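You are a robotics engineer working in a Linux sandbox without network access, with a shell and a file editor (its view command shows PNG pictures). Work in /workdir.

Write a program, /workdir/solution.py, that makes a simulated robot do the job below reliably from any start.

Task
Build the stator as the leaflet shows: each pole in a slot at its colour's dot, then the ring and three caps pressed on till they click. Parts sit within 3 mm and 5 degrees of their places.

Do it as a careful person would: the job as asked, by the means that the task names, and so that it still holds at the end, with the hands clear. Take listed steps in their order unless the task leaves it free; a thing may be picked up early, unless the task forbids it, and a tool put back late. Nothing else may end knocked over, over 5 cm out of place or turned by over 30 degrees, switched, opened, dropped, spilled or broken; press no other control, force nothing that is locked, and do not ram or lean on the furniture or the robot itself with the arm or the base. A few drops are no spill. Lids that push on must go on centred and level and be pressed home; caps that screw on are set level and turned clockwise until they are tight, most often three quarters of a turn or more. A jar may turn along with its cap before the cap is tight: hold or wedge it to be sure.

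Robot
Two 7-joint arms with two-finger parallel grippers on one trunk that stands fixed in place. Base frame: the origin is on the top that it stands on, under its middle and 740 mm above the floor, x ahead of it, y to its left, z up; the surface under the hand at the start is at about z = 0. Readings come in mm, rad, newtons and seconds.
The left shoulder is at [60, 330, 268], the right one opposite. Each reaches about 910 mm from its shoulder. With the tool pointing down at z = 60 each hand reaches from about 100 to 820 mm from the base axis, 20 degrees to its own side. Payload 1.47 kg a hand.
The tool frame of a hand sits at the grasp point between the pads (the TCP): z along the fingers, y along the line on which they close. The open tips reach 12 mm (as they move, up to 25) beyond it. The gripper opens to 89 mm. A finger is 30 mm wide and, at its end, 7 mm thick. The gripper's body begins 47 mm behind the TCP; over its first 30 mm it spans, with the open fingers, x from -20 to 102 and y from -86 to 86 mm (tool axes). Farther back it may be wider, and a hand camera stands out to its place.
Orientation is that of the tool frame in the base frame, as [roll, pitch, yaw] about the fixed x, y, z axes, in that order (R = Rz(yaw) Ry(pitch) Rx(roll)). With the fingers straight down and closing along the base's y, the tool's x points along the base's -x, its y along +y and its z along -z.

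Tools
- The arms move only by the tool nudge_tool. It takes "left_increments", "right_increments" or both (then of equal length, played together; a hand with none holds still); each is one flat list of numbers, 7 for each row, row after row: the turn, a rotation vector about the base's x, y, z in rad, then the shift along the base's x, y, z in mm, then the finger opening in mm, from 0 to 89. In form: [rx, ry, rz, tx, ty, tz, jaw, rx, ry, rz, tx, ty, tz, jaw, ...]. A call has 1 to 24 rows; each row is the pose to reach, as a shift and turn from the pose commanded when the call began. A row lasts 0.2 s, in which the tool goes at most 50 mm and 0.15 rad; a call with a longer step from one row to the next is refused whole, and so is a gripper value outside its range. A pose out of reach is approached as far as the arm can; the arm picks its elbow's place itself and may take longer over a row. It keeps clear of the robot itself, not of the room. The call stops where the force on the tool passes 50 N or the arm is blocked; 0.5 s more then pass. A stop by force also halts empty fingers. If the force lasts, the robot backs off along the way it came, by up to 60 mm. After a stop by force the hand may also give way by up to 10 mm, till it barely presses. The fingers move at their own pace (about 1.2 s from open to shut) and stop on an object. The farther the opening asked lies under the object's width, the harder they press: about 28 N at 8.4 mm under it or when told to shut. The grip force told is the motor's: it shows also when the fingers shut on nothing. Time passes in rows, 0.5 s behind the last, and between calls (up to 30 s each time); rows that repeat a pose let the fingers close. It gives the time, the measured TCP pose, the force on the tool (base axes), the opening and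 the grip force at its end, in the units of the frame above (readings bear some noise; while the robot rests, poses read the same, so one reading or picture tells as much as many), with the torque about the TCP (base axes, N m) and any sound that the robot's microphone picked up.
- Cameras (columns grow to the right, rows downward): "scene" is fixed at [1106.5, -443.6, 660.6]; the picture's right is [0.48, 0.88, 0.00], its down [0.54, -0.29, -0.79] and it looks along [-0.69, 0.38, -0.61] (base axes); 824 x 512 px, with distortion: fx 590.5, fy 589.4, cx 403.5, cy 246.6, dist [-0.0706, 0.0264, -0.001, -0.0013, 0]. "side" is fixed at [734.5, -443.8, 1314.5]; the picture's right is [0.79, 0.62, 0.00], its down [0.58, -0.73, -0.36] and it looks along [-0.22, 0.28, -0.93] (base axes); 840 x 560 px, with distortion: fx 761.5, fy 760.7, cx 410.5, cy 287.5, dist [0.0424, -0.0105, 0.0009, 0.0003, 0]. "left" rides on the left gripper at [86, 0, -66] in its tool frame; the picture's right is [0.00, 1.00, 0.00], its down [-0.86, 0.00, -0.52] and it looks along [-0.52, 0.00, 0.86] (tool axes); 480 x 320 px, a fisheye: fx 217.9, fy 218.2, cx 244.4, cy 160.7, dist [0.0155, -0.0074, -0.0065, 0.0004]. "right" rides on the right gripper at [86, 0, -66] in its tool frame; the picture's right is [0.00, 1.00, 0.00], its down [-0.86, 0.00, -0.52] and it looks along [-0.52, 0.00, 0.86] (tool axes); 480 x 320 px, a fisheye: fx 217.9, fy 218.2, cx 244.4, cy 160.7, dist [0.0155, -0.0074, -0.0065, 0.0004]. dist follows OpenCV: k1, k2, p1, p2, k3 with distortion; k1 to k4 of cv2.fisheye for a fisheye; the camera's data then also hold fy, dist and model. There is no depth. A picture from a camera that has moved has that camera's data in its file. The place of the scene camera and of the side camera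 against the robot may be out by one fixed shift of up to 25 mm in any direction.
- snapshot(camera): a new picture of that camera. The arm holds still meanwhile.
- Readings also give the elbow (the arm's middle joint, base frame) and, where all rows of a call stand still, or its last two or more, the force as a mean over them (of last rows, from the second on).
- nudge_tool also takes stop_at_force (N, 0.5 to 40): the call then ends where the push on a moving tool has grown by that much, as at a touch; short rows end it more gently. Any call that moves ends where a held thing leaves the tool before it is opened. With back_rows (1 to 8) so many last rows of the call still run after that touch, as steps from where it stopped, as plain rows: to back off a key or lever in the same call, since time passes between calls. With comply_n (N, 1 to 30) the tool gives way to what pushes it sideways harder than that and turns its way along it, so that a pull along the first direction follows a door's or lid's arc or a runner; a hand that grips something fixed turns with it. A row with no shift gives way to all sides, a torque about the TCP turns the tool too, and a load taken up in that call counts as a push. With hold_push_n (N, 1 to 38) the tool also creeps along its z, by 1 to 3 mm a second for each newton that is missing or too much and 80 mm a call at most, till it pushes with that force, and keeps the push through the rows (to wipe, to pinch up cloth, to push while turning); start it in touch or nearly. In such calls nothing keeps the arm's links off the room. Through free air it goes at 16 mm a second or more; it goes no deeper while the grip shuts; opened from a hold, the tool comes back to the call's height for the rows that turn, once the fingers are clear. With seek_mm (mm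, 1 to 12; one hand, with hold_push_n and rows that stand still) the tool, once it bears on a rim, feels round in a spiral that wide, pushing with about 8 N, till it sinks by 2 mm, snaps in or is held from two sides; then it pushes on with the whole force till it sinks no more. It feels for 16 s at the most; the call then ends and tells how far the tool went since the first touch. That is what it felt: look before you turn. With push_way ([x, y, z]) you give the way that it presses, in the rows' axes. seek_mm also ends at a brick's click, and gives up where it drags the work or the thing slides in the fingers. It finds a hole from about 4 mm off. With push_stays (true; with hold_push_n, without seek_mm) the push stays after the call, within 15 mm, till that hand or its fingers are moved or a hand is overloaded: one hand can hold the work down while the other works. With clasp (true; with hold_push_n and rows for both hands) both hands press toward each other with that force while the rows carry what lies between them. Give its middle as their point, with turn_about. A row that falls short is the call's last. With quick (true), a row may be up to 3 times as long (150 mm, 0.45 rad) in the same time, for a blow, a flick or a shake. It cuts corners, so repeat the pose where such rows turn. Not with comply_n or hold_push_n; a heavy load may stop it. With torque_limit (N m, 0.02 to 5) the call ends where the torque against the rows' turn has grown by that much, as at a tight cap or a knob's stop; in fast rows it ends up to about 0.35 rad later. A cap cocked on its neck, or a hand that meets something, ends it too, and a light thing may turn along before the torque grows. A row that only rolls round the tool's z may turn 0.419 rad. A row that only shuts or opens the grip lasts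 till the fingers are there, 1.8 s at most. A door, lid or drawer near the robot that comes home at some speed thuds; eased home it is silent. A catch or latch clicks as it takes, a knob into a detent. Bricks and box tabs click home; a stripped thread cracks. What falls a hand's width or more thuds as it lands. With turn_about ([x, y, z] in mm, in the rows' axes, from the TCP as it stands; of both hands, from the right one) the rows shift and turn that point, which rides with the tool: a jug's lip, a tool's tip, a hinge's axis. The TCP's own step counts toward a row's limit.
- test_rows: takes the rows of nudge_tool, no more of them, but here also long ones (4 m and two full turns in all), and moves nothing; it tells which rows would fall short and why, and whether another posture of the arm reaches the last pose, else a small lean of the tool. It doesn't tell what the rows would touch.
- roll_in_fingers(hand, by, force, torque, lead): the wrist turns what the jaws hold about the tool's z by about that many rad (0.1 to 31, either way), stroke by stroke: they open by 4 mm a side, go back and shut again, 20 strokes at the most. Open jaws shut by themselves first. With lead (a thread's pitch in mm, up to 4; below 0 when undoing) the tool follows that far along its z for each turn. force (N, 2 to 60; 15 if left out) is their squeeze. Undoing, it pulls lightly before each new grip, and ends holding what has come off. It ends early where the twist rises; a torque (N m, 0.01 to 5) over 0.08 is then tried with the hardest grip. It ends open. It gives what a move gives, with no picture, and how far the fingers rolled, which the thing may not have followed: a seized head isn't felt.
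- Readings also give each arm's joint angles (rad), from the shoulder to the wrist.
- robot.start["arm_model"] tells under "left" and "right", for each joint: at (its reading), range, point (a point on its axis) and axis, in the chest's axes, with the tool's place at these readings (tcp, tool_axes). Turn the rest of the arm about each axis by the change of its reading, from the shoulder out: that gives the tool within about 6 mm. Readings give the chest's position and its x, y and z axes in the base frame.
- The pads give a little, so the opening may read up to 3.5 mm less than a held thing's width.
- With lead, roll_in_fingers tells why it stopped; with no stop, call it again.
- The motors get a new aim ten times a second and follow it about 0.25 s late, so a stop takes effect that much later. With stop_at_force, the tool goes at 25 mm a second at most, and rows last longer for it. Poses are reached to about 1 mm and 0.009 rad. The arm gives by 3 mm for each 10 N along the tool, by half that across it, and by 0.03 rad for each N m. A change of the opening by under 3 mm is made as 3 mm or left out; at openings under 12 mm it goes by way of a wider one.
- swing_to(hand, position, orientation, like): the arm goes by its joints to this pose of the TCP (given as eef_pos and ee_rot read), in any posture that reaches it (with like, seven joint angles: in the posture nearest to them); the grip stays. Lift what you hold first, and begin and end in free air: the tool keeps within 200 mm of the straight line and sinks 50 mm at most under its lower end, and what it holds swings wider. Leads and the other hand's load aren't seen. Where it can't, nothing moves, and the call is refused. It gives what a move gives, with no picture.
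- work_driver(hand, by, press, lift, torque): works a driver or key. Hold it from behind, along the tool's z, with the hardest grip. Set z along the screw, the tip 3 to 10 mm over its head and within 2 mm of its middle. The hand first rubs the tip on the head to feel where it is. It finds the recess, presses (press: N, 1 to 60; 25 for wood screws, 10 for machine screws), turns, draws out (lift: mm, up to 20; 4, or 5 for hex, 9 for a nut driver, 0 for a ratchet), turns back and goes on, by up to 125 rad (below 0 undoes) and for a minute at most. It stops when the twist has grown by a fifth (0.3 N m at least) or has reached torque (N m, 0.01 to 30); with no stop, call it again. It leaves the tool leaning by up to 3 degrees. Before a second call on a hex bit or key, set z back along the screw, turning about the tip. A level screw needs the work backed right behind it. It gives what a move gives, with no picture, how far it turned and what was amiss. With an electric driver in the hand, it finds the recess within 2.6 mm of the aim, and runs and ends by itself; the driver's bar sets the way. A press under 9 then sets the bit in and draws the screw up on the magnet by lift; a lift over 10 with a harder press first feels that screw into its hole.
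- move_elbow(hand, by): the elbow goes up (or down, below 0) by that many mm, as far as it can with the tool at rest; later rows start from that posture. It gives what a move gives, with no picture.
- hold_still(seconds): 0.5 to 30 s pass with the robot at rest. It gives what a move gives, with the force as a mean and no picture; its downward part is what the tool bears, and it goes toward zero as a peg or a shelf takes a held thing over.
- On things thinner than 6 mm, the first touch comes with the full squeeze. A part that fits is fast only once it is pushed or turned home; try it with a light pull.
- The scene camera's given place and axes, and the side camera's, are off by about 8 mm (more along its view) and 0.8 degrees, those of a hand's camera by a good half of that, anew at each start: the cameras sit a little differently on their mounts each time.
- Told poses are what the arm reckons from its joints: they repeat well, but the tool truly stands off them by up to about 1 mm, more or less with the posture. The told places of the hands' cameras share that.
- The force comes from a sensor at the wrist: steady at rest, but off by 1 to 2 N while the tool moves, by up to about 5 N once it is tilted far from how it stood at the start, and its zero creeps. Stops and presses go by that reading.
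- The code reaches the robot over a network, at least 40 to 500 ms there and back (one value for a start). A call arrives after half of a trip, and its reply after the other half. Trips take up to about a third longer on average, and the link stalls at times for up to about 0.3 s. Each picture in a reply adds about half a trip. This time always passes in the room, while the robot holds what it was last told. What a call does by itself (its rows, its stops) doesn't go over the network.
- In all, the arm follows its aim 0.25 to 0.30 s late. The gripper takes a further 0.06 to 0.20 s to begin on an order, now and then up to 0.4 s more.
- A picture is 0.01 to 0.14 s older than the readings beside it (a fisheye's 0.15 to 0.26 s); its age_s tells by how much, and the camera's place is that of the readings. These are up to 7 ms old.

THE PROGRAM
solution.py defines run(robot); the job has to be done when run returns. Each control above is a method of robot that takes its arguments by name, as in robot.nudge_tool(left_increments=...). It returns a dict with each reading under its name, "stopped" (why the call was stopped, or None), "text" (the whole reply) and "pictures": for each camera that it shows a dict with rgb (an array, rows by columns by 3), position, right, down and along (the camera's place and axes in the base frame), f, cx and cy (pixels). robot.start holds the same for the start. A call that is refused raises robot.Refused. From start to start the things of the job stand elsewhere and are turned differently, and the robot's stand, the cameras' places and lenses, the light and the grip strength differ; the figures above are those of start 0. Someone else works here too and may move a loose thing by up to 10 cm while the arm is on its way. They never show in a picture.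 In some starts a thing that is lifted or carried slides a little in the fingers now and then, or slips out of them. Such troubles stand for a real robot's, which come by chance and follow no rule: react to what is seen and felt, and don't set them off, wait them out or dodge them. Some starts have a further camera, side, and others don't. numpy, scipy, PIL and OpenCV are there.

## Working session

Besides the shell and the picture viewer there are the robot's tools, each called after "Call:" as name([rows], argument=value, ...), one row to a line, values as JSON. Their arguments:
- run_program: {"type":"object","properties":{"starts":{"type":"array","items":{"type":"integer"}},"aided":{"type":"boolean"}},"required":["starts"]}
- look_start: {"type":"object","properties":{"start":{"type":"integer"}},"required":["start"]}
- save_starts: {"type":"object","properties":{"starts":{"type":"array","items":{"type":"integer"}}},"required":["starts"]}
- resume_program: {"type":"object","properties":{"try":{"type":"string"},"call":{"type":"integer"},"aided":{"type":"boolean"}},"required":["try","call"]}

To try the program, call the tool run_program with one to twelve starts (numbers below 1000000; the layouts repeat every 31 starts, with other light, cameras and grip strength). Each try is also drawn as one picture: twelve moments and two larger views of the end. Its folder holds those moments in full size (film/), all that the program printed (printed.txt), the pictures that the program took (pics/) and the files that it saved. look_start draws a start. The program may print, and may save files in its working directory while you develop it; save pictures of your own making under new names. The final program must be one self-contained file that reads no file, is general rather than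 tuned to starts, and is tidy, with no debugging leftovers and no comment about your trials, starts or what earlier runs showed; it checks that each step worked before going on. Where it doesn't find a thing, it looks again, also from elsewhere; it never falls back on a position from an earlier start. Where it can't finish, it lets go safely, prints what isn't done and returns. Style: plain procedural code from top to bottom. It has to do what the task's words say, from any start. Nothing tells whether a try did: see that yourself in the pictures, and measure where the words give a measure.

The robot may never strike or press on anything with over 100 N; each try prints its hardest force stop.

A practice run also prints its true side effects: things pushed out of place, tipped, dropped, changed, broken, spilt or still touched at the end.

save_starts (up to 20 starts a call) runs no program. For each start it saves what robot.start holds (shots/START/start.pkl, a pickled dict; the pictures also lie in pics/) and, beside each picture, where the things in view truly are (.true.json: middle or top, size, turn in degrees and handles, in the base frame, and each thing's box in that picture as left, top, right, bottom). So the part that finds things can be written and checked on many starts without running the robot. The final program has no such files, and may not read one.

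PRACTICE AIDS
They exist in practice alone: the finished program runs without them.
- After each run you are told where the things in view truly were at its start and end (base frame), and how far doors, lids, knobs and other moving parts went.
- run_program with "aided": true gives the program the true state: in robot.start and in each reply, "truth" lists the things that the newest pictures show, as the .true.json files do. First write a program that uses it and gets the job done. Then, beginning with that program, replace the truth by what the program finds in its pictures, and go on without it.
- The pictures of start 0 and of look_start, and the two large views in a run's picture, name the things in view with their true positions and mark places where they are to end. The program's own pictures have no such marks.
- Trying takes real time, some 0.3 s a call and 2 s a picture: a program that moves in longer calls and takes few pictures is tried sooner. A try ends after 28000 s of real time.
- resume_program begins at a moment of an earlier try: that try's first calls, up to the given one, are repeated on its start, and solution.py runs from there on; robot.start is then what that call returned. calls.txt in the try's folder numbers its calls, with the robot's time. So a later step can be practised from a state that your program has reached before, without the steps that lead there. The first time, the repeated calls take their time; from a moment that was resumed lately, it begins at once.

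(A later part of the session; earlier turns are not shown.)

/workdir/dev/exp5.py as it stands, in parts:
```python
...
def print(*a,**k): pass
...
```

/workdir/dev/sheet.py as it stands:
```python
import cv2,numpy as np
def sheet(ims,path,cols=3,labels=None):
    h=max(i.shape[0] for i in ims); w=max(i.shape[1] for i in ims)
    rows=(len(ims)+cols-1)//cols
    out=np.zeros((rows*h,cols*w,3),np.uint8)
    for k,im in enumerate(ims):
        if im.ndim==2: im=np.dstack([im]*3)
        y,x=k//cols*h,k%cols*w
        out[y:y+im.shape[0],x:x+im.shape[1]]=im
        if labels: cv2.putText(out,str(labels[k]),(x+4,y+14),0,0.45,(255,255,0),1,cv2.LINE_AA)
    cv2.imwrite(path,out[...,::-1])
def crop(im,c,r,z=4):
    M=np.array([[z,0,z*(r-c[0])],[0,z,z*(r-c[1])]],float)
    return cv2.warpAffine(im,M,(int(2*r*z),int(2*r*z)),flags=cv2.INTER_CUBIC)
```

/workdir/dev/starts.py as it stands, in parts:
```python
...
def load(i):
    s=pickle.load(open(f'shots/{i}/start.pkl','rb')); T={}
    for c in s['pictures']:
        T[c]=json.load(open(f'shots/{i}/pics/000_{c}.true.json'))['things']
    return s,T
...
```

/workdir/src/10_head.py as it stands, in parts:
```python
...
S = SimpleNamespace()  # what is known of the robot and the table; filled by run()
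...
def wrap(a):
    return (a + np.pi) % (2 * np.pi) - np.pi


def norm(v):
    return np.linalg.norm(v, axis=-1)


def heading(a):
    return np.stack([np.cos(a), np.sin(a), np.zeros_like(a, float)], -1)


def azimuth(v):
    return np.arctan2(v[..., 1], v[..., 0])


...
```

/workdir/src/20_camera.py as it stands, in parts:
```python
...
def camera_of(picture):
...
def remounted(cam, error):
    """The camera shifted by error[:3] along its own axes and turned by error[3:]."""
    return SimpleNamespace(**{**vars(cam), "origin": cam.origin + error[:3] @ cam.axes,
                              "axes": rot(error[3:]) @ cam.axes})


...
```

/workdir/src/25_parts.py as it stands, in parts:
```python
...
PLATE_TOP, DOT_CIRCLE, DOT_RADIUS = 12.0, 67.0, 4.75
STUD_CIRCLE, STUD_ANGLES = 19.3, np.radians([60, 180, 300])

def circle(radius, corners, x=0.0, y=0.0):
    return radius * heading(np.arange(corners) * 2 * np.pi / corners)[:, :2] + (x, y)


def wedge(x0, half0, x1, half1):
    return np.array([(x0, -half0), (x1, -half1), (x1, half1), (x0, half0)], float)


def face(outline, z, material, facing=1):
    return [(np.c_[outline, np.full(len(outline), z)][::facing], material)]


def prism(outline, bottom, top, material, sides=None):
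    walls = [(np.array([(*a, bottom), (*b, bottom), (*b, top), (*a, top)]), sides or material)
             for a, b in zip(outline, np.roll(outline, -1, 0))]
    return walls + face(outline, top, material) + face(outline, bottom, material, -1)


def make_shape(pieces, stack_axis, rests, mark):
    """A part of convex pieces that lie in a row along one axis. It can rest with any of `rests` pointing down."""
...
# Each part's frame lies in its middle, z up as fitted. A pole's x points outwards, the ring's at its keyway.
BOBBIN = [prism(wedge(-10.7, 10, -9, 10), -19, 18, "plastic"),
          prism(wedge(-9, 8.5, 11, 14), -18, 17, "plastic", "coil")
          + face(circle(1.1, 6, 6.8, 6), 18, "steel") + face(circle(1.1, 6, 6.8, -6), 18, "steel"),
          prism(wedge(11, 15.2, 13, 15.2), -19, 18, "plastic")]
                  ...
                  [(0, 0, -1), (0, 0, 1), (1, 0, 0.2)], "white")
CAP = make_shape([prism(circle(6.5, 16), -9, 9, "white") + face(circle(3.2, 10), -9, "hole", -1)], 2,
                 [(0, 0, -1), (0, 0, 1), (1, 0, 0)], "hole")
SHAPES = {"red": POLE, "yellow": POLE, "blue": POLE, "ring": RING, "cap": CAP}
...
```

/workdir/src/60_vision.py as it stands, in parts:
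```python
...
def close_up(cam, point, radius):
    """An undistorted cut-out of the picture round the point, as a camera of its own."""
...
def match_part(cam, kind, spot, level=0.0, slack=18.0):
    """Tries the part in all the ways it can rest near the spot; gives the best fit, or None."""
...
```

```bash
cd /workdir; cat dev/env.py dev/exp8.py dev/mute.txt dev/t11.py dev/t12.py dev/starts.py
```

```text
import sys,glob,pickle,json,time; sys.path.insert(0,'/workdir/dev')
from sheet import sheet,crop
for f in sorted(glob.glob('/workdir/src/*.py')): exec(compile(open(f).read(),f,'exec'))
np.set_printoptions(precision=2,suppress=True,linewidth=200)
import pickle
np.set_printoptions(precision=1,suppress=True,linewidth=200)
SHAPES={k:SimpleNamespace(radius=r) for k,r in dict(pole=27,ring=33,cap=12).items()}
LOG=[];TR={}
def shot(h,tag):
    r=S.robot.snapshot(camera=h); LOG.append((tag,h,r,{k:v for k,v in S.reply.items() if k not in('pictures','truth')})); return r
def truth():
    T={}
    for c in('scene','side','left','right'):
        for t in S.robot.snapshot(camera=c)['truth']: T[t['name'],tuple(t['centre'])]=t
    return list(T.values())
def say(h,tag):
    ls=[l for l in S.reply['text'].split('\n') if not l.startswith(('left_','right_','chest','clock','right joints','left joints','stopped','stops so'))]
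    print(' ',tag,tool_pose(h)[0],'F',S.reply[h+'_contact_force'],'w',width(h),ls)
def run(robot):
    try: run2(robot)
    finally: pickle.dump(LOG,open('log.pkl','wb'))
def run2(robot):
    S.robot=robot;S.reply=robot.start;S.held=dict.fromkeys(HANDS);S.jaw={h:89. for h in HANDS};S.aim={h:tool_pose(h) for h in HANDS};S.random=np.random.default_rng(0)
    cams=[]
    for h in HANDS:
        q=joints(h); p,R=link_frames(h,q)[-1]
        qs=postures(h,at_height(p,360),R); q=qs[np.argmin(norm(qs-q))]
        for q7 in np.sign(q[6])*np.array([2.4,.8,-.8,-2.4]):
            q[6]=q7; swing(h,q); rest(); cams.append(camera_of(shot(h,'pano')['pictures'][h]))
    A=truth();C=[t for t in A if 'carrier' in t['name']][0];map_room(cams,at_height(C['centre'],0));print(S.leaflet[0],S.wall)
    free=list(range(9));studs=[0,1,2]
    for name in ['red s']*3+['yellow s']*3+['blue s']*3+['connection']+['masking']*3:
      for attempt in range(3):
       try:
        A=truth();C=[t for t in A if 'carrier' in t['name']][0];c=at_height(C['centre'],0);key=np.radians(C['yaw']-90)
        kind='ring' if name[0]=='c' else 'cap' if name[0]=='m' else 'pole'
        loose=[t for t in A if any(n in t['name'] for n in('pole','cap','ring')) and norm(np.array(t['centre'][:2])-c[:2])>80]
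        opts=[];zg,op=dict(pole=(56.5,44),ring=(31.3,80),cap=(30,36))[kind]
        for t in loose:
            if not t['name'].startswith(name) or t['tilt']>5: continue
            p=at_height(t['centre'],0);a=np.radians(t['yaw'])
            things=[(*u['centre'][:2],25 if 'pole' in u['name'] else 30 if 'ring' in u['name'] else 7,u['size'][2]) for u in loose if u is not t]+[(*c[:2],74,12),(*c[:2],60,50),(*c[:2],30,80)]
            for h in HANDS:
                for d in ((np.pi/2,-np.pi/2) if kind=='pole' else np.arange(4)*np.pi/2):
                    g=p+zg*UP+(1.15*heading(a) if kind=='pole' else 0);q,cost=station(h,g,pointing_down(a+d),100,op,things)
                    if not np.isfinite(cost): continue
                    if kind=='pole': goals=[(j,c+43*heading(b),b+d) for j in free if j%3=='ryb'.index(name[0]) for b in[key+np.radians(40*j)]]
                    elif kind=='ring': goals=[(0,c,np.radians(C['yaw'])+d)]
                    else: goals=[(j,c+19.5*heading(b),b+e) for j in studs for b in[key+np.radians(60+120*j)] for e in(0,np.pi)]
                    for j,gp,gy in goals:
                        q2,c2=station(h,gp+75*UP,pointing_down(gy),85,op,start=q);opts.append((cost+c2,h,t,g,a+d,q,j,gp,gy,q2))
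        if not opts: print('none for',name);break
        cost,h,t,g,y,q,j,gp,gy,q2=min(opts,key=lambda o:o[0]);print(name,h,t['centre'],t['yaw'],'slot',j,round(cost,1))
        S.jaw[h]=float(op);travel(h,q);move(h,g+100*UP,pointing_down(y));shot(h,'look '+kind);e0=np.array(S.reply[h+'_elbow'])
        move(h,g+50*UP);shot(h,'look '+kind);move(h,g+16*UP);shot(h,'look '+kind);move(h,g,step=3,stop_at_force=6);shot(h,'look '+kind)
        set_jaw(h,0);say(h,'grip');shot(h,'gripped '+kind);S.held[h]=SimpleNamespace(kind=kind,p=np.array([0,0,zg-dict(pole=19,ring=14,cap=9)[kind]]))
        if width(h)<8: raise Setback('missed')
        move(h,at_height(g,160));shot(h,'lifted '+kind);print('   elbow drift',np.array(S.reply[h+'_elbow'])-e0)
        travel(h,q2);move(h,gp+160*UP,pointing_down(gy));r=shot(h,'hover '+kind)
        def near(r): return [(x['name'][:4],x['centre'],x['yaw'],x['tilt']) for x in r['truth'] if norm(np.array(x['centre'][:2])-gp[:2])<22 or 'carr' in x['name']]
        def mine(r): return min([x for x in r['truth'] if x['name'].startswith(name)],key=lambda x:norm(np.array(x['centre'][:2])-gp[:2]))
        if kind=='cap':
            rg=[x for x in r['truth'] if 'ring' in x['name']][0]
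            print('   hover',near(r))
        z0=dict(pole=104,ring=101,cap=106)[kind]
        move(h,gp+z0*UP);r=shot(h,'pre '+kind);say(h,'pre');print('   ',near(r))
        if kind=='pole':
            hit=move(h,gp+66*UP,step=2,stop_at_force=4);say(h,'in');r=shot(h,'in pole')
            if tool_pose(h)[0][2]>80: print('   BLOCKED',near(r));move(h,gp+104*UP);move(h,gp+104*UP+.8*heading(key+np.radians(40*j)));move(h,S.aim[h][0]-38*UP,step=2,stop_at_force=6);say(h,'in2')
            move(h,S.aim[h][0]+1*UP);set_jaw(h,29);S.held[h]=None;say(h,'open');move(h,S.aim[h][0]+30*UP);r=shot(h,'left pole');print('   ',near(r))
            set_jaw(h,0);move(h,gp-4*heading(key+np.radians(40*j))+85*UP);move(h,S.aim[h][0]-18*UP,step=1.5,stop_at_force=7);say(h,'press');free.remove(j)
        else:
            for f in (3,8,14,20,28):
                hit=move(h,gp+(66 if kind=='ring' else 84)*UP,step=1.5,stop_at_force=5 if f>3 else 3);rest();say(h,'push');r=shot(h,'in '+kind);print('   ',near(r))
                if 'click' in S.reply['text']: break
            set_jaw(h,dict(ring=68,cap=22)[kind]);S.held[h]=None
            if kind=='cap': studs.remove(j)
        set_jaw(h,S.jaw[h]);move(h,at_height(S.aim[h][0],130));set_jaw(h,60);r=shot(h,'done '+kind);print('   ',near(r));move(h,at_height(S.aim[h][0],160));shot(h,'done '+kind)
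        break
       except Setback as e:
        print('SETBACK',e);set_jaw(h,op);S.held[h]=None;move(h,at_height(S.aim[h][0],170));shot(h,'setback')
      if kind=='ring': return
import atexit
_run=run
def run(robot):
    try: _run(robot)
    finally: print(' '*3000)
exec(open('dev/env.py').read())
def overlay(view,shape,p,R,z=4):
    im=np.uint8(np.clip(255*(cv2.resize(view.rgb,None,fx=z,fy=z,interpolation=cv2.INTER_CUBIC).clip(0,255)/255)**.7,0,255))
    f=draw(view,shape,p,R,z);m=shape.materials[f]*100+(f if shape is not RING and shape is not CAP else np.where(np.r_[0,abs(shape.normals[:,2])>1e-6][f],f,0))
    e=(m!=np.roll(m,1,0))|(m!=np.roll(m,1,1));o=im.copy();o[e]=(0,255,255)
    return cv2.resize(np.hstack([im,o]),(440,220),interpolation=cv2.INTER_AREA)
KIND={'red ':'red','yell':'yellow','blue':'blue','conn':'ring','mask':'cap'}
if __name__=='__main__':
    log=pickle.load(open('runs/010_start12/log.pkl','rb'));ims=[]
    sel=[i for i,l in enumerate(log) if l[0].startswith('look')]
    for i in sel[0::4][:5]+sel[2::4][3:9]+sel[-20:-16:2]+sel[-15:-13]+sel[-12::5]:
        tag,h,r,st=log[i];cam=camera_of(r['pictures'][h]);tcp=np.array(st[h+'_eef_pos'])
        t=min(r['truth'],key=lambda t:norm(np.array(t['centre'][:2])-tcp[:2]))
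        if t['name'][:4] not in KIND: continue
        kind=KIND[t['name'][:4]];t0=time.time();f=match_part(cam,kind,np.array(t['centre'])+[4,-5,0])
        print(i,h,kind,round(tcp[2]),'err',f.p-t['centre'],round(np.degrees(wrap(azimuth(f.R[:,0])-np.radians(t['yaw']))),1),[(g.rest,round(float(g.score),2),round(float(g.misfit),2)) for g in S.fits],round(time.time()-t0,1))
        ims.append(overlay(close_up(cam,f.p,SHAPES[kind].radius+4),SHAPES[kind],f.p,f.R))
    sheet(ims,'view/a.png',4)
exec(open('dev/env.py').read())
log=pickle.load(open('runs/010_start12/log.pkl','rb'));cal={}
C=np.array([363,-256,12.]);Y=np.radians(141)
for hand in HANDS:
    obs=[]
    for i,(tag,h,r,st) in enumerate(log):
        if h!=hand or not tag.startswith(('hover','done','pre','left')): continue
        cam=camera_of(r['pictures'][h]);t0=time.time();dots=find_dots(cam,C,100);c,y,pairs=dots_on_circle(dots) if dots else (0,0,[])
        print(f'{tag[:4]}{len(dots)}/{len(pairs)}',end=' ')
        if len(pairs)>2: obs.append((cam,[int(round(wrap(azimuth(d[0]-c)-Y)/np.radians(40)))%9 for _,d in pairs],project(cam,np.array([d[0] for _,d in pairs])),i))
    def res(x,split=False):
        out=[(project(remounted(cam,x[:6]),at_height(x[6:8],12)+67*heading(slot_angles(x[8])[k]))-uv).ravel() for cam,k,uv,i in obs]
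        return out if split else np.r_[np.concatenate(out)/.3,x[:6]/[5,5,5,.01,.01,.01]]
    r=least_squares(res,np.r_[np.zeros(6),C[:2],Y],loss='soft_l1');cal[hand]=r.x[:6]
    print('\n',hand,r.x[:3],r.x[3:6]*1000,r.x[6:8],np.degrees(r.x[8]),'rms',np.sqrt(np.mean(np.concatenate(res(r.x,True))**2)))
    for cam,k,uv,i in obs[:60:3]:
        cam=remounted(cam,cal[hand]);q=least_squares(lambda x:(project(cam,x[:3]+67*heading(slot_angles(x[3])[k]))-uv).ravel(),np.r_[C,Y])
        print(f"  {i} {log[i][0][:4]} n{len(k)} {q.x[:3]-C} {np.degrees(q.x[3]):.2f} {q.fun.std():.2f}",end=';')
pickle.dump(cal,open('dev/cal10.pkl','wb'))
import sys; sys.path.insert(0,'dev')
from cam import *; from sheet import *; import json
def load(i):
    s=pickle.load(open(f'shots/{i}/start.pkl','rb')); T={}
    for c in s['pictures']:
        T[c]=json.load(open(f'shots/{i}/pics/000_{c}.true.json'))['things']
    return s,T
def truecam(s,T,n):
    c=mkcam(s['pictures'][n]); H,W=c['rgb'].shape[:2]
    th=[t for t in T[n] if 'box' in t and ('pole' in t['name'] or 'cap' in t['name']) and min(t['box'][:2])>2 and t['box'][2]<W-2 and t['box'][3]<H-2]
    P=np.array([t['centre'] for t in th]); uv=np.array([[(t['box'][0]+t['box'][2])/2-.5,(t['box'][1]+t['box'][3])/2-.5] for t in th])
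    r=least_squares(lambda x:np.r_[(project(corr(c,x),P)-uv).ravel(),x/np.array([15,15,15,.012,.012,.012])],np.zeros(6),loss='soft_l1',x_scale=[1,1,1,.001,.001,.001])
    return corr(c,r.x),r.x
```

View /workdir/start0/pics/000_scene.png

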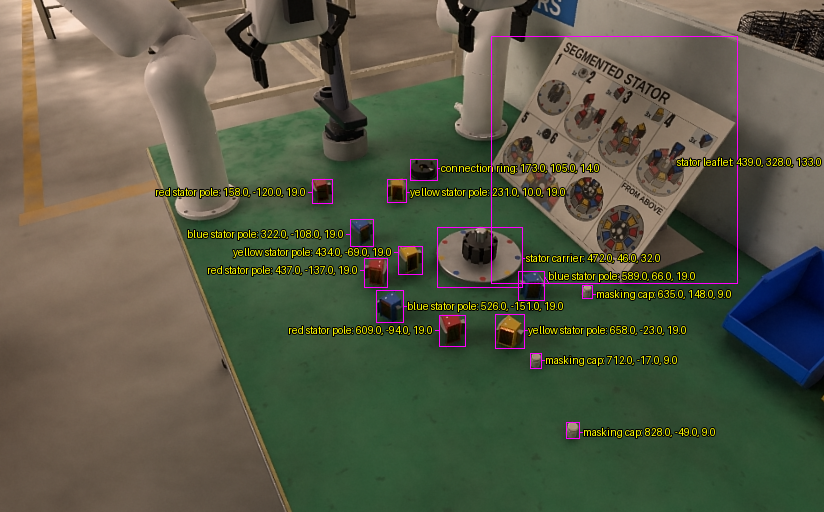

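View /workdir/start0/pics/000_side.png

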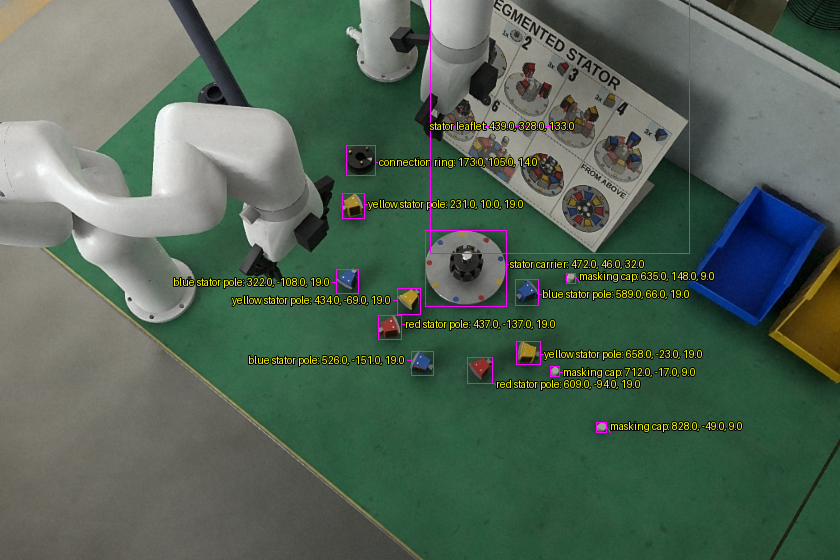

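```bash
cd /workdir; cat dev/sheet.py; cat > dev/t14.py <<'E'
exec(open('dev/env.py').read())
log=pickle.load(open('runs/010_start12/log.pkl','rb'))
print(' '.join(f'{i}:{l[0]}/{l[1][0]}' for i,l in enumerate(log)))
E
python dev/t14.py; cat runs/010_start12/printed.txt | cut -c1-260 | tail -42
```

```text
import cv2,numpy as np
def sheet(ims,path,cols=3,labels=None):
    h=max(i.shape[0] for i in ims); w=max(i.shape[1] for i in ims)
    rows=(len(ims)+cols-1)//cols
    out=np.zeros((rows*h,cols*w,3),np.uint8)
    for k,im in enumerate(ims):
        if im.ndim==2: im=np.dstack([im]*3)
        y,x=k//cols*h,k%cols*w
        out[y:y+im.shape[0],x:x+im.shape[1]]=im
        if labels: cv2.putText(out,str(labels[k]),(x+4,y+14),0,0.45,(255,255,0),1,cv2.LINE_AA)
    cv2.imwrite(path,out[...,::-1])
def crop(im,c,r,z=4):
    M=np.array([[z,0,z*(r-c[0])],[0,z,z*(r-c[1])]],float)
    return cv2.warpAffine(im,M,(int(2*r*z),int(2*r*z)),flags=cv2.INTER_CUBIC)
0:pano/l 1:pano/l 2:pano/l 3:pano/l 4:pano/r 5:pano/r 6:pano/r 7:pano/r 8:look pole/r 9:look pole/r 10:look pole/r 11:look pole/r 12:gripped pole/r 13:lifted pole/r 14:hover pole/r 15:pre pole/r 16:in pole/r 17:left pole/r 18:done pole/r 19:done pole/r 20:look pole/r 21:look pole/r 22:look pole/r 23:look pole/r 24:gripped pole/r 25:lifted pole/r 26:hover pole/r 27:pre pole/r 28:in pole/r 29:left pole/r 30:done pole/r 31:done pole/r 32:setback/l 33:look pole/l 34:look pole/l 35:look pole/l 36:look pole/l 37:gripped pole/l 38:lifted pole/l 39:hover pole/l 40:pre pole/l 41:in pole/l 42:left pole/l 43:done pole/l 44:done pole/l 45:setback/r 46:look pole/r 47:look pole/r 48:look pole/r 49:look pole/r 50:gripped pole/r 51:lifted pole/r 52:hover pole/r 53:pre pole/r 54:in pole/r 55:left pole/r 56:done pole/r 57:done pole/r 58:look pole/r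 59:look pole/r 60:look pole/r 61:look pole/r 62:gripped pole/r 63:lifted pole/r 64:hover pole/r 65:pre pole/r 66:in pole/r 67:left pole/r 68:done pole/r 69:done pole/r 70:look pole/r 71:look pole/r 72:look pole/r 73:look pole/r 74:gripped pole/r 75:setback/r 76:look pole/r 77:look pole/r 78:look pole/r 79:look pole/r 80:gripped pole/r 81:lifted pole/r 82:hover pole/r 83:pre pole/r 84:in pole/r 85:left pole/r 86:done pole/r 87:done pole/r 88:look pole/r 89:look pole/r 90:look pole/r 91:look pole/r 92:gripped pole/r 93:lifted pole/r 94:hover pole/r 95:pre pole/r 96:in pole/r 97:left pole/r 98:done pole/r 99:done pole/r 100:look pole/r 101:look pole/r 102:look pole/r 103:look pole/r 104:gripped pole/r 105:lifted pole/r 106:hover pole/r 107:pre pole/r 108:in pole/r 109:left pole/r 110:done pole/r 111:done pole/r 112:look pole/l 113:look pole/l 114:look pole/l 115:look pole/l 116:gripped pole/l 117:lifted pole/l 118:hover pole/l 119:pre pole/l 120:in pole/l 121:left pole/l 122:done pole/l 123:done pole/l 124:look ring/r 125:look ring/r 126:look ring/r 127:look ring/r 128:gripped ring/r 129:setback/r 130:look ring/r 131:look ring/r 132:look ring/r 133:look ring/r 134:gripped ring/r 135:lifted ring/r 136:hover ring/r 137:pre ring/r 138:in ring/r 139:in ring/r 140:in ring/r 141:in ring/r 142:in ring/r 143:done ring/r 144:done ring/r 145:look cap/r 146:look cap/r 147:look cap/r 148:look cap/r 149:gripped cap/r 150:lifted cap/r 151:hover cap/r 152:pre cap/r 153:in cap/r 154:in cap/r 155:in cap/r 156:in cap/r 157:in cap/r 158:done cap/r 159:done cap/r 160:look cap/r 161:look cap/r 162:look cap/r 163:look cap/r 164:gripped cap/r 165:lifted cap/r 166:hover cap/r 167:pre cap/r 168:in cap/r 169:in cap/r 170:in cap/r 171:in cap/r 172:in cap/r 173:done cap/r 174:done cap/r 175:look cap/r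 176:look cap/r 177:look cap/r 178:look cap/r 179:gripped cap/r 180:lifted cap/r 181:hover cap/r 182:pre cap/r 183:in cap/r 184:in cap/r 185:in cap/r 186:in cap/r 187:in cap/r 188:done cap/r 189:done cap/r
  push [ 378.  -267.8  109.6] F [-0.1, 0.4, 0.9] w 12.9 []
    [('stat', [363.0, -256.0, 32.0], -129.0, 0), ('conn', [364.0, -255.0, 67.0], -125.0, 6), ('mask', [378.0, -268.0, 89.0], -129.0, 0)]
  push [ 377.5 -267.6  109.5] F [-0.3, 0.7, 1.0] w 12.9 []
    [('stat', [363.0, -256.0, 32.0], -129.0, 0), ('conn', [364.0, -255.0, 67.0], -125.0, 6), ('mask', [377.0, -268.0, 88.0], -129.0, 0)]
  push [ 378.2 -267.3  109.1] F [-0.1, 0.5, 1.3] w 12.9 []
    [('stat', [363.0, -256.0, 32.0], -129.0, 0), ('conn', [364.0, -255.0, 67.0], -125.0, 6), ('mask', [378.0, -268.0, 88.0], -129.0, 0)]
    [('stat', [363.0, -256.0, 32.0], -129.0, 0), ('conn', [364.0, -255.0, 67.0], -125.0, 6), ('mask', [377.0, -270.0, 84.0], -131.0, 38)]
masking right [608.0, -334.0, 9.0] 62.0 slot 2 3.1
  grip [ 607.8 -334.2   30.5] F [-0.1, 0.4, 0.0] w 12.9 []
   elbow drift [-10.1   0.9   5.8]
   hover [('stat', [363.0, -256.0, 32.0], -129.0, 0), ('conn', [364.0, -255.0, 67.0], -125.0, 6), ('mask', [365.0, -236.0, 139.0], 81.0, 0)]
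  pre [ 365.8 -236.8  106.2] F [0.3, 1.5, 0.7] w 12.9 []
    [('stat', [363.0, -256.0, 32.0], -129.0, 0), ('conn', [364.0, -255.0, 67.0], -126.0, 4), ('mask', [366.0, -236.0, 85.0], 81.0, 0)]
  push [ 366.  -236.3  100.8] F [0.8, 1.1, 0.7] w 12.9 []
    [('stat', [363.0, -256.0, 32.0], -129.0, 0), ('conn', [364.0, -255.0, 66.0], -125.0, 5), ('mask', [366.0, -236.0, 80.0], 81.0, 0)]
  push [ 365.9 -236.2  100.5] F [1.0, 1.2, 0.8] w 12.9 []
    [('stat', [363.0, -256.0, 32.0], -129.0, 0), ('conn', [364.0, -255.0, 66.0], -126.0, 5), ('mask', [366.0, -236.0, 79.0], 81.0, 0)]
  push [ 366.4 -236.1  100.1] F [-0.1, 0.7, 1.5] w 12.9 []
    [('stat', [363.0, -256.0, 32.0], -129.0, 0), ('conn', [364.0, -255.0, 66.0], -126.0, 5), ('mask', [366.0, -236.0, 79.0], 81.0, 0)]
  push [ 366.7 -236.1   99.8] F [-0.7, 0.3, 2.4] w 12.9 []
    [('stat', [363.0, -256.0, 32.0], -129.0, 0), ('conn', [364.0, -255.0, 66.0], -126.0, 5), ('mask', [366.0, -236.0, 79.0], 81.0, 0)]
  push [ 365.9 -236.2   99.8] F [0.9, 1.1, 2.0] w 12.9 []
    [('stat', [363.0, -256.0, 32.0], -129.0, 0), ('conn', [363.0, -255.0, 65.0], -126.0, 5), ('mask', [366.0, -236.0, 79.0], 81.0, 0)]
    [('stat', [363.0, -256.0, 32.0], -129.0, 0), ('conn', [363.0, -255.0, 65.0], -126.0, 5), ('mask', [366.0, -235.0, 78.0], 71.0, 5)]
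masking right [588.0, -499.0, 9.0] -11.0 slot 0 3.6
  grip [ 587.9 -499.1   29.9] F [-0.4, 0.7, 0.3] w 12.9 []
   elbow drift [-9.   3.1  6.2]
   hover [('stat', [363.0, -256.0, 32.0], -129.0, 0), ('conn', [363.0, -255.0, 65.0], -126.0, 5), ('mask', [343.0, -264.0, 139.0], 111.0, 0)]
  pre [ 344.7 -263.   106.2] F [-0.3, 0.4, 0.1] w 12.9 []
    [('stat', [363.0, -256.0, 32.0], -129.0, 0), ('conn', [363.0, -255.0, 61.0], -127.0, 3), ('mask', [344.0, -264.0, 86.0], 111.0, 0)]
  push [ 345.1 -263.2  105.3] F [-0.2, 0.6, 0.8] w 12.9 []
    [('stat', [363.0, -256.0, 32.0], -129.0, 0), ('conn', [363.0, -255.0, 61.0], -127.0, 3), ('mask', [344.0, -264.0, 85.0], 111.0, 0)]
  push [ 345.3 -262.3   93.5] F [2.5, 1.2, 0.4] w 12.9 []
    [('stat', [363.0, -256.0, 32.0], -129.0, 0), ('conn', [363.0, -256.0, 59.0], -129.0, 3), ('mask', [344.0, -263.0, 73.0], 111.0, 0)]
  push [ 345.4 -262.4   93.5] F [2.5, 1.4, 0.0] w 12.9 []
    [('stat', [363.0, -256.0, 32.0], -129.0, 0), ('conn', [363.0, -256.0, 59.0], -129.0, 2), ('mask', [344.0, -263.0, 73.0], 112.0, 0)]
  push [ 345.3 -262.    93.3] F [2.4, 0.8, 1.3] w 12.9 []
    [('stat', [363.0, -256.0, 32.0], -129.0, 0), ('conn', [363.0, -256.0, 59.0], -129.0, 2), ('mask', [344.0, -263.0, 73.0], 112.0, 0)]
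  push [ 345.5 -262.2   93.4] F [2.2, 1.0, 0.0] w 12.9 []
    [('stat', [363.0, -256.0, 32.0], -129.0, 0), ('conn', [363.0, -256.0, 59.0], -129.0, 0), ('mask', [344.0, -263.0, 73.0], 112.0, 0)]
    [('stat', [363.0, -256.0, 32.0], -129.0, 0), ('conn', [363.0, -256.0, 58.0], -129.0, 0), ('mask', [345.0, -263.0, 73.0], 111.0, 0)]
                                                                                                                                                                                                                                                                    
```

```bash
cd /workdir; cat > dev/t14.py <<'E'
exec(open('dev/env.py').read())
log=pickle.load(open('runs/010_start12/log.pkl','rb'))
sel=[8,10,12,14,15,19,106,111,136,143,151,189]
sheet([log[i][2]['pictures'][log[i][1]]['rgb'] for i in sel],'view/a.png',3,[f'{i} {log[i][0]}' for i in sel])
E
python dev/t14.py
```

```text
(no output)
```

View /workdir/view/a.png

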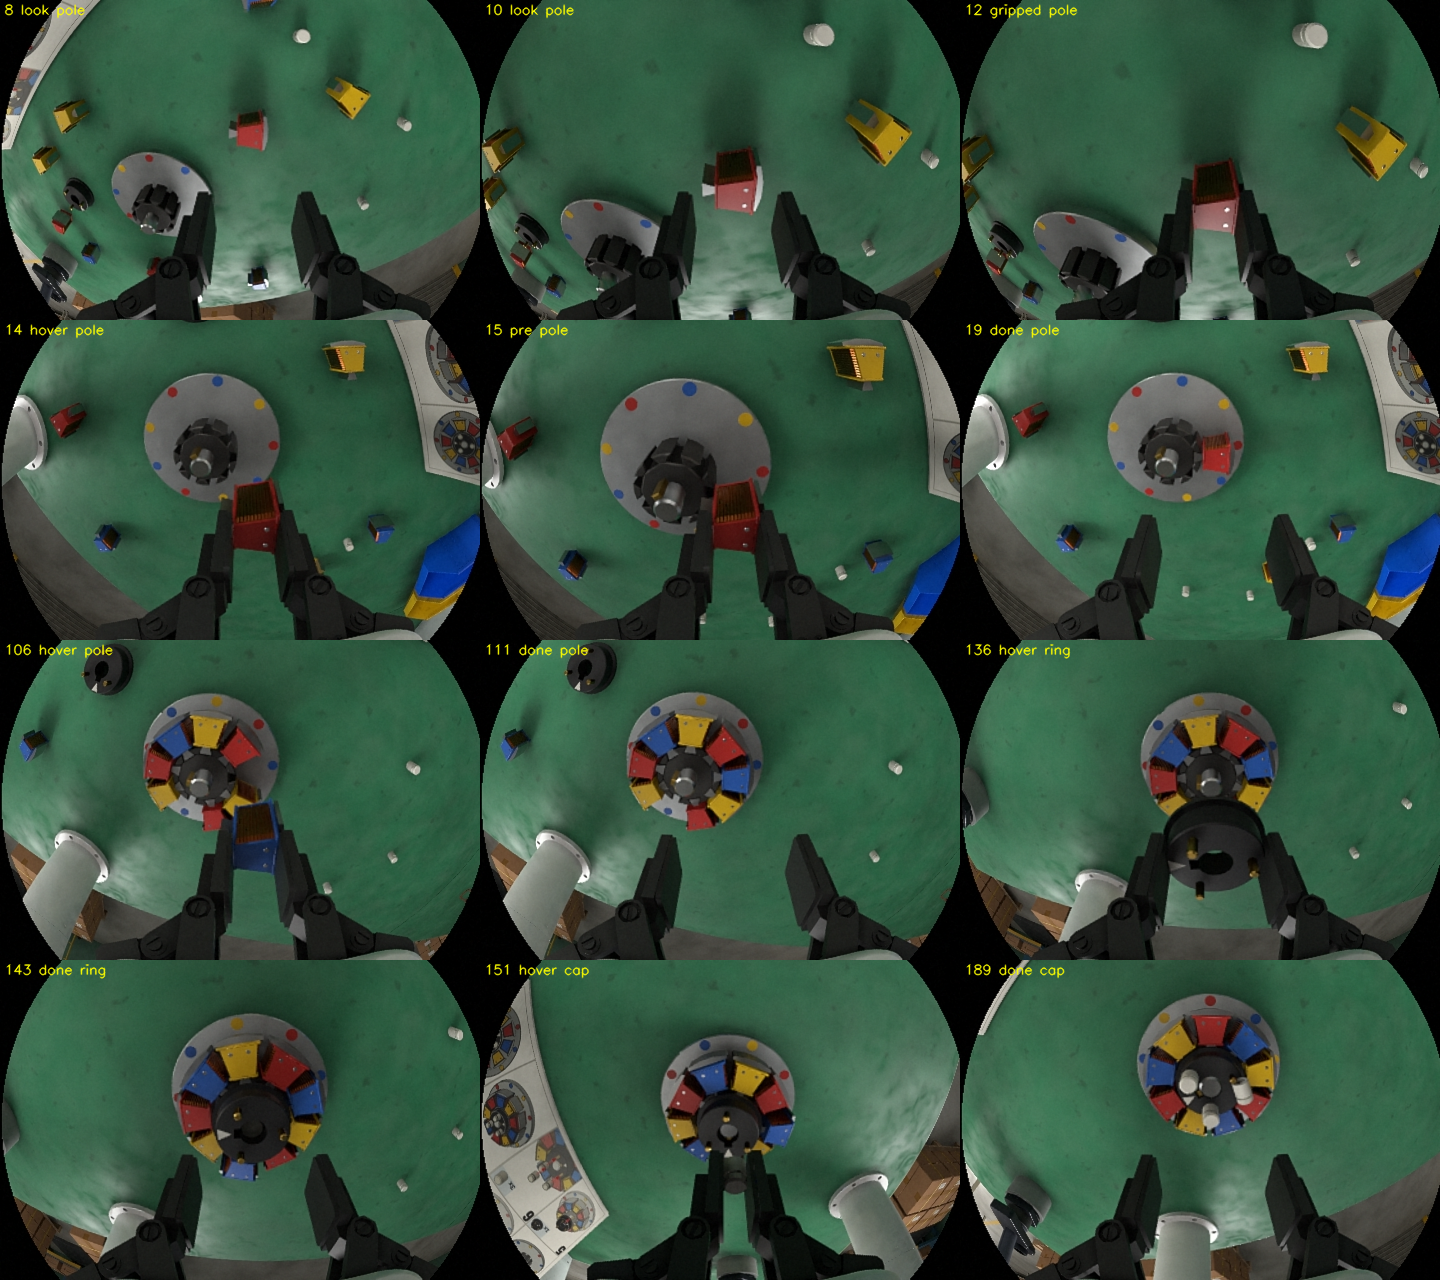

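```bash
cd /workdir; python - <<'E'
s=open('src/25_parts.py').read()
a=s.index('BOBBIN = [');b=s.index('CAP = make_shape')
s=s[:a]+'''BOBBIN = [prism(wedge(-10.85, 9.8, -8.7, 9.8), -19, 17.1, "plastic"),
          prism(wedge(-8.7, 8.8, 10.8, 12.8), -18.6, 17.1, "plastic", "coil")
          + face(circle(1.6, 6, 7.2, 6.1), 18, "steel") + face(circle(1.6, 6, 7.2, -6.1), 18, "steel"),
          prism(wedge(10.8, 14.7, 13.3, 14.7), -19, 17.1, "plastic")]
SHOE = np.array([(13.3, -17.5), (16, -18.5), (17.8, -9), (18.4, 0), (17.8, 9), (16, 18.5), (13.3, 17.5)])
POLE = make_shape(BOBBIN + [prism(wedge(-18.5, 5, -10.85, 2.5), -19, 11, "steel"), prism(SHOE, -17, 11, "steel")], 0,
                  [(0, 0, -1), (0, 0, 1), (-0.29, 1, 0), (-0.29, -1, 0), (-1, 0, 0), (1, 0, 0)], "steel")
HELD_POLE = make_shape(BOBBIN, 0, [(0, 0, -1)], "steel")
RING = make_shape([prism(circle(29.8, 24), -14, -12.5, "black") + face(circle(9.1, 16), -14, "hole", -1),
                   prism(circle(25.9, 24), -12.5, 3, "black") + face(circle(9.1, 16), 3, "hole")
                   + face(wedge(8, 3.4, 13, 3.4), 3, "hole") + face(wedge(15, 0.1, 24.1, 4.1), 3, "white")]
                  + [prism(circle(2.8, 8, *STUD_CIRCLE * heading(a)[:2]), 3, 12.5, "brass") for a in STUD_ANGLES], 2,
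                  [(0, 0, -1), (0, 0, 1), (1, 0, 0.2)], "white")
'''+s[b:]
s=s.replace('STUD_CIRCLE, STUD_ANGLES = 19.3','STUD_CIRCLE, STUD_ANGLES = 19.1')
open('src/25_parts.py','w').write(s)
s=open('dev/t11.py').read()
a=s.index("if __name__")
open('dev/ov.py','w').write(s[s.index('def overlay'):a])
open('dev/env.py','a').write("exec(open('/workdir/dev/ov.py').read())\n")
E
cat > dev/t11.py <<'E'
exec(open('dev/env.py').read())
log=pickle.load(open('runs/010_start12/log.pkl','rb'));cal=pickle.load(open('dev/cal10.pkl','rb'));ims=[]
sel=[i for i,l in enumerate(log) if l[0].startswith('look')]
for i in sel[0::4]+sel[2::4][1::2]:
    tag,h,r,st=log[i];cam=remounted(camera_of(r['pictures'][h]),cal[h]);tcp=np.array(st[h+'_eef_pos'])
    t=min(r['truth'],key=lambda t:norm(np.array(t['centre'][:2])-tcp[:2]))
    if t['name'][:4] not in KIND: continue
    kind=KIND[t['name'][:4]];t0=time.time();f=match_part(cam,kind,np.array(t['centre'])+[4,-5,0])
    if f is None: print(i,'none');continue
    fs=sorted(S.fits,key=lambda fit: fit.misfit - 0.1 * fit.marked - 0.2 * fit.likeness)[:3]
    print(i,h[0],kind,round(tcp[2]),'err',(f.p-t['centre']).round(1),round(np.degrees(wrap(azimuth(f.R[:,0])-np.radians(t['yaw']))),1),[f'{g.R[2,2]:.0f} {g.misfit:.2f} {g.marked:.1f} {g.likeness:.2f}' for g in fs],round(time.time()-t0,1))
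    ims.append(overlay(close_up(cam,f.p,SHAPES[kind].radius+4),SHAPES[kind],f.p,f.R))
sheet(ims,'view/a.png',4)
E
python dev/t11.py
```

```text
8 r red 157 err [ 0.5  0.2 -0. ] -0.4 ['1 0.11 0.8 1.10', '-1 0.18 0.0 1.12', '-1 0.35 0.0 0.89'] 2.8
20 r red 157 err [-0.4  0.4  0. ] 0.0 ['1 0.12 0.9 1.06', '-1 0.15 0.0 1.07', '1 0.30 -0.1 0.89'] 2.8
33 l red 156 err [1.4 1.3 0. ] -0.5 ['1 0.08 1.0 0.97', '-1 0.14 0.0 1.01', '-1 0.27 0.0 0.78'] 2.9
46 r yellow 157 err [-0.  -0.1  0. ] -0.2 ['1 0.14 1.0 0.94', '-1 0.20 0.0 0.96', '1 0.34 0.3 0.92'] 2.8
58 r yellow 156 err [0.1 0.4 0. ] 0.4 ['1 0.10 1.0 0.96', '-1 0.16 0.0 0.97', '-1 0.38 0.0 0.80'] 2.8
70 r yellow 157 err [-0.7  0.3  0. ] 0.0 ['1 0.09 1.0 0.94', '-1 0.14 0.0 0.96', '1 0.28 0.3 0.92'] 2.9
76 r yellow 157 err [-0.9  0.5  0. ] 0.3 ['1 0.15 1.0 0.91', '-1 0.21 0.0 0.94', '1 0.35 0.2 0.85'] 2.8
88 r blue 156 err [-0.   0.4  0. ] 0.2 ['1 0.10 0.4 0.90', '-1 0.16 0.0 0.91'] 2.7
100 r blue 156 err [ 0.1 -0.3  0. ] -0.7 ['1 0.10 0.4 0.95', '-1 0.16 0.0 0.96', '-1 0.29 0.0 0.74'] 2.7
112 l blue 157 err [-0.3  0.9  0. ] -1.6 ['1 0.10 0.7 0.95', '-1 0.15 0.0 0.95', '-1 0.33 0.0 0.69'] 2.8
124 r ring 132 err [0.2 0.3 0. ] -90.2 ['1 0.14 1.0 0.96', '1 0.22 1.0 0.81', '1 0.23 1.0 0.80'] 2.5
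130 r ring 132 err [0.4 0.3 0. ] -89.4 ['1 0.15 1.0 0.96', '1 0.22 1.0 0.81', '1 0.24 1.0 0.81'] 2.5
145 r cap 130 err [0.5 0.1 0. ] 115.1 ['1 0.22 0.0 1.26', '-1 0.19 -0.4 1.05', '0 0.79 1.0 0.90'] 0.3
160 r cap 130 err [ 0.2 -0.2 -0. ] -61.3 ['1 0.27 0.0 1.47', '-1 0.27 -0.9 1.25', '0 0.57 0.0 1.13'] 0.2
175 r cap 130 err [-0.2 -0.1  0. ] 4.0 ['1 0.23 0.0 1.37', '-1 0.22 -0.8 1.16', '0 0.54 0.0 0.99'] 0.2
22 r red 72 err [-0.2 -0.3  0. ] -0.2 ['1 0.23 1.0 1.05', '-1 0.29 0.0 1.02', '1 0.39 0.5 0.84'] 4.5
48 r yellow 73 err [-0.6 -0.9  0. ] 0.2 ['1 0.68 1.0 0.76', '-1 0.79 0.0 0.73', '0 1.02 0.7 0.78'] 4.4
72 r yellow 73 err [-23.7 -17.3  -5.7] -154.0 ['0 0.80 1.0 0.81', '0 0.83 1.0 0.83', '0 0.82 1.0 0.70'] 3.3
90 r blue 72 err [-0.7  0.4  0. ] 0.1 ['1 0.22 1.0 0.87', '-1 0.30 0.0 0.83', '-1 0.44 0.0 0.68'] 4.3
114 l blue 72 err [-1.   0.5  0. ] -1.3 ['1 0.18 1.0 0.97', '-1 0.26 0.0 0.92', '-1 0.41 0.0 0.80'] 4.5
132 r ring 48 err [ 0.4 -0.1  0. ] -88.8 ['1 0.17 1.0 0.93', '1 0.20 1.0 0.89', '1 0.20 -0.4 0.88'] 4.3
162 r cap 46 err [ 0.8 -0.2  0. ] -79.5 ['1 0.38 0.0 1.37', '-1 0.37 -0.6 1.22', '0 0.54 1.0 1.18'] 0.2
```

```bash
cd /workdir; python -c "
import cv2
im=cv2.imread('view/a.png');print(im.shape);cv2.imwrite('view/b.png',im[660:1320])"
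```

```text
(1320, 1760, 3)
```

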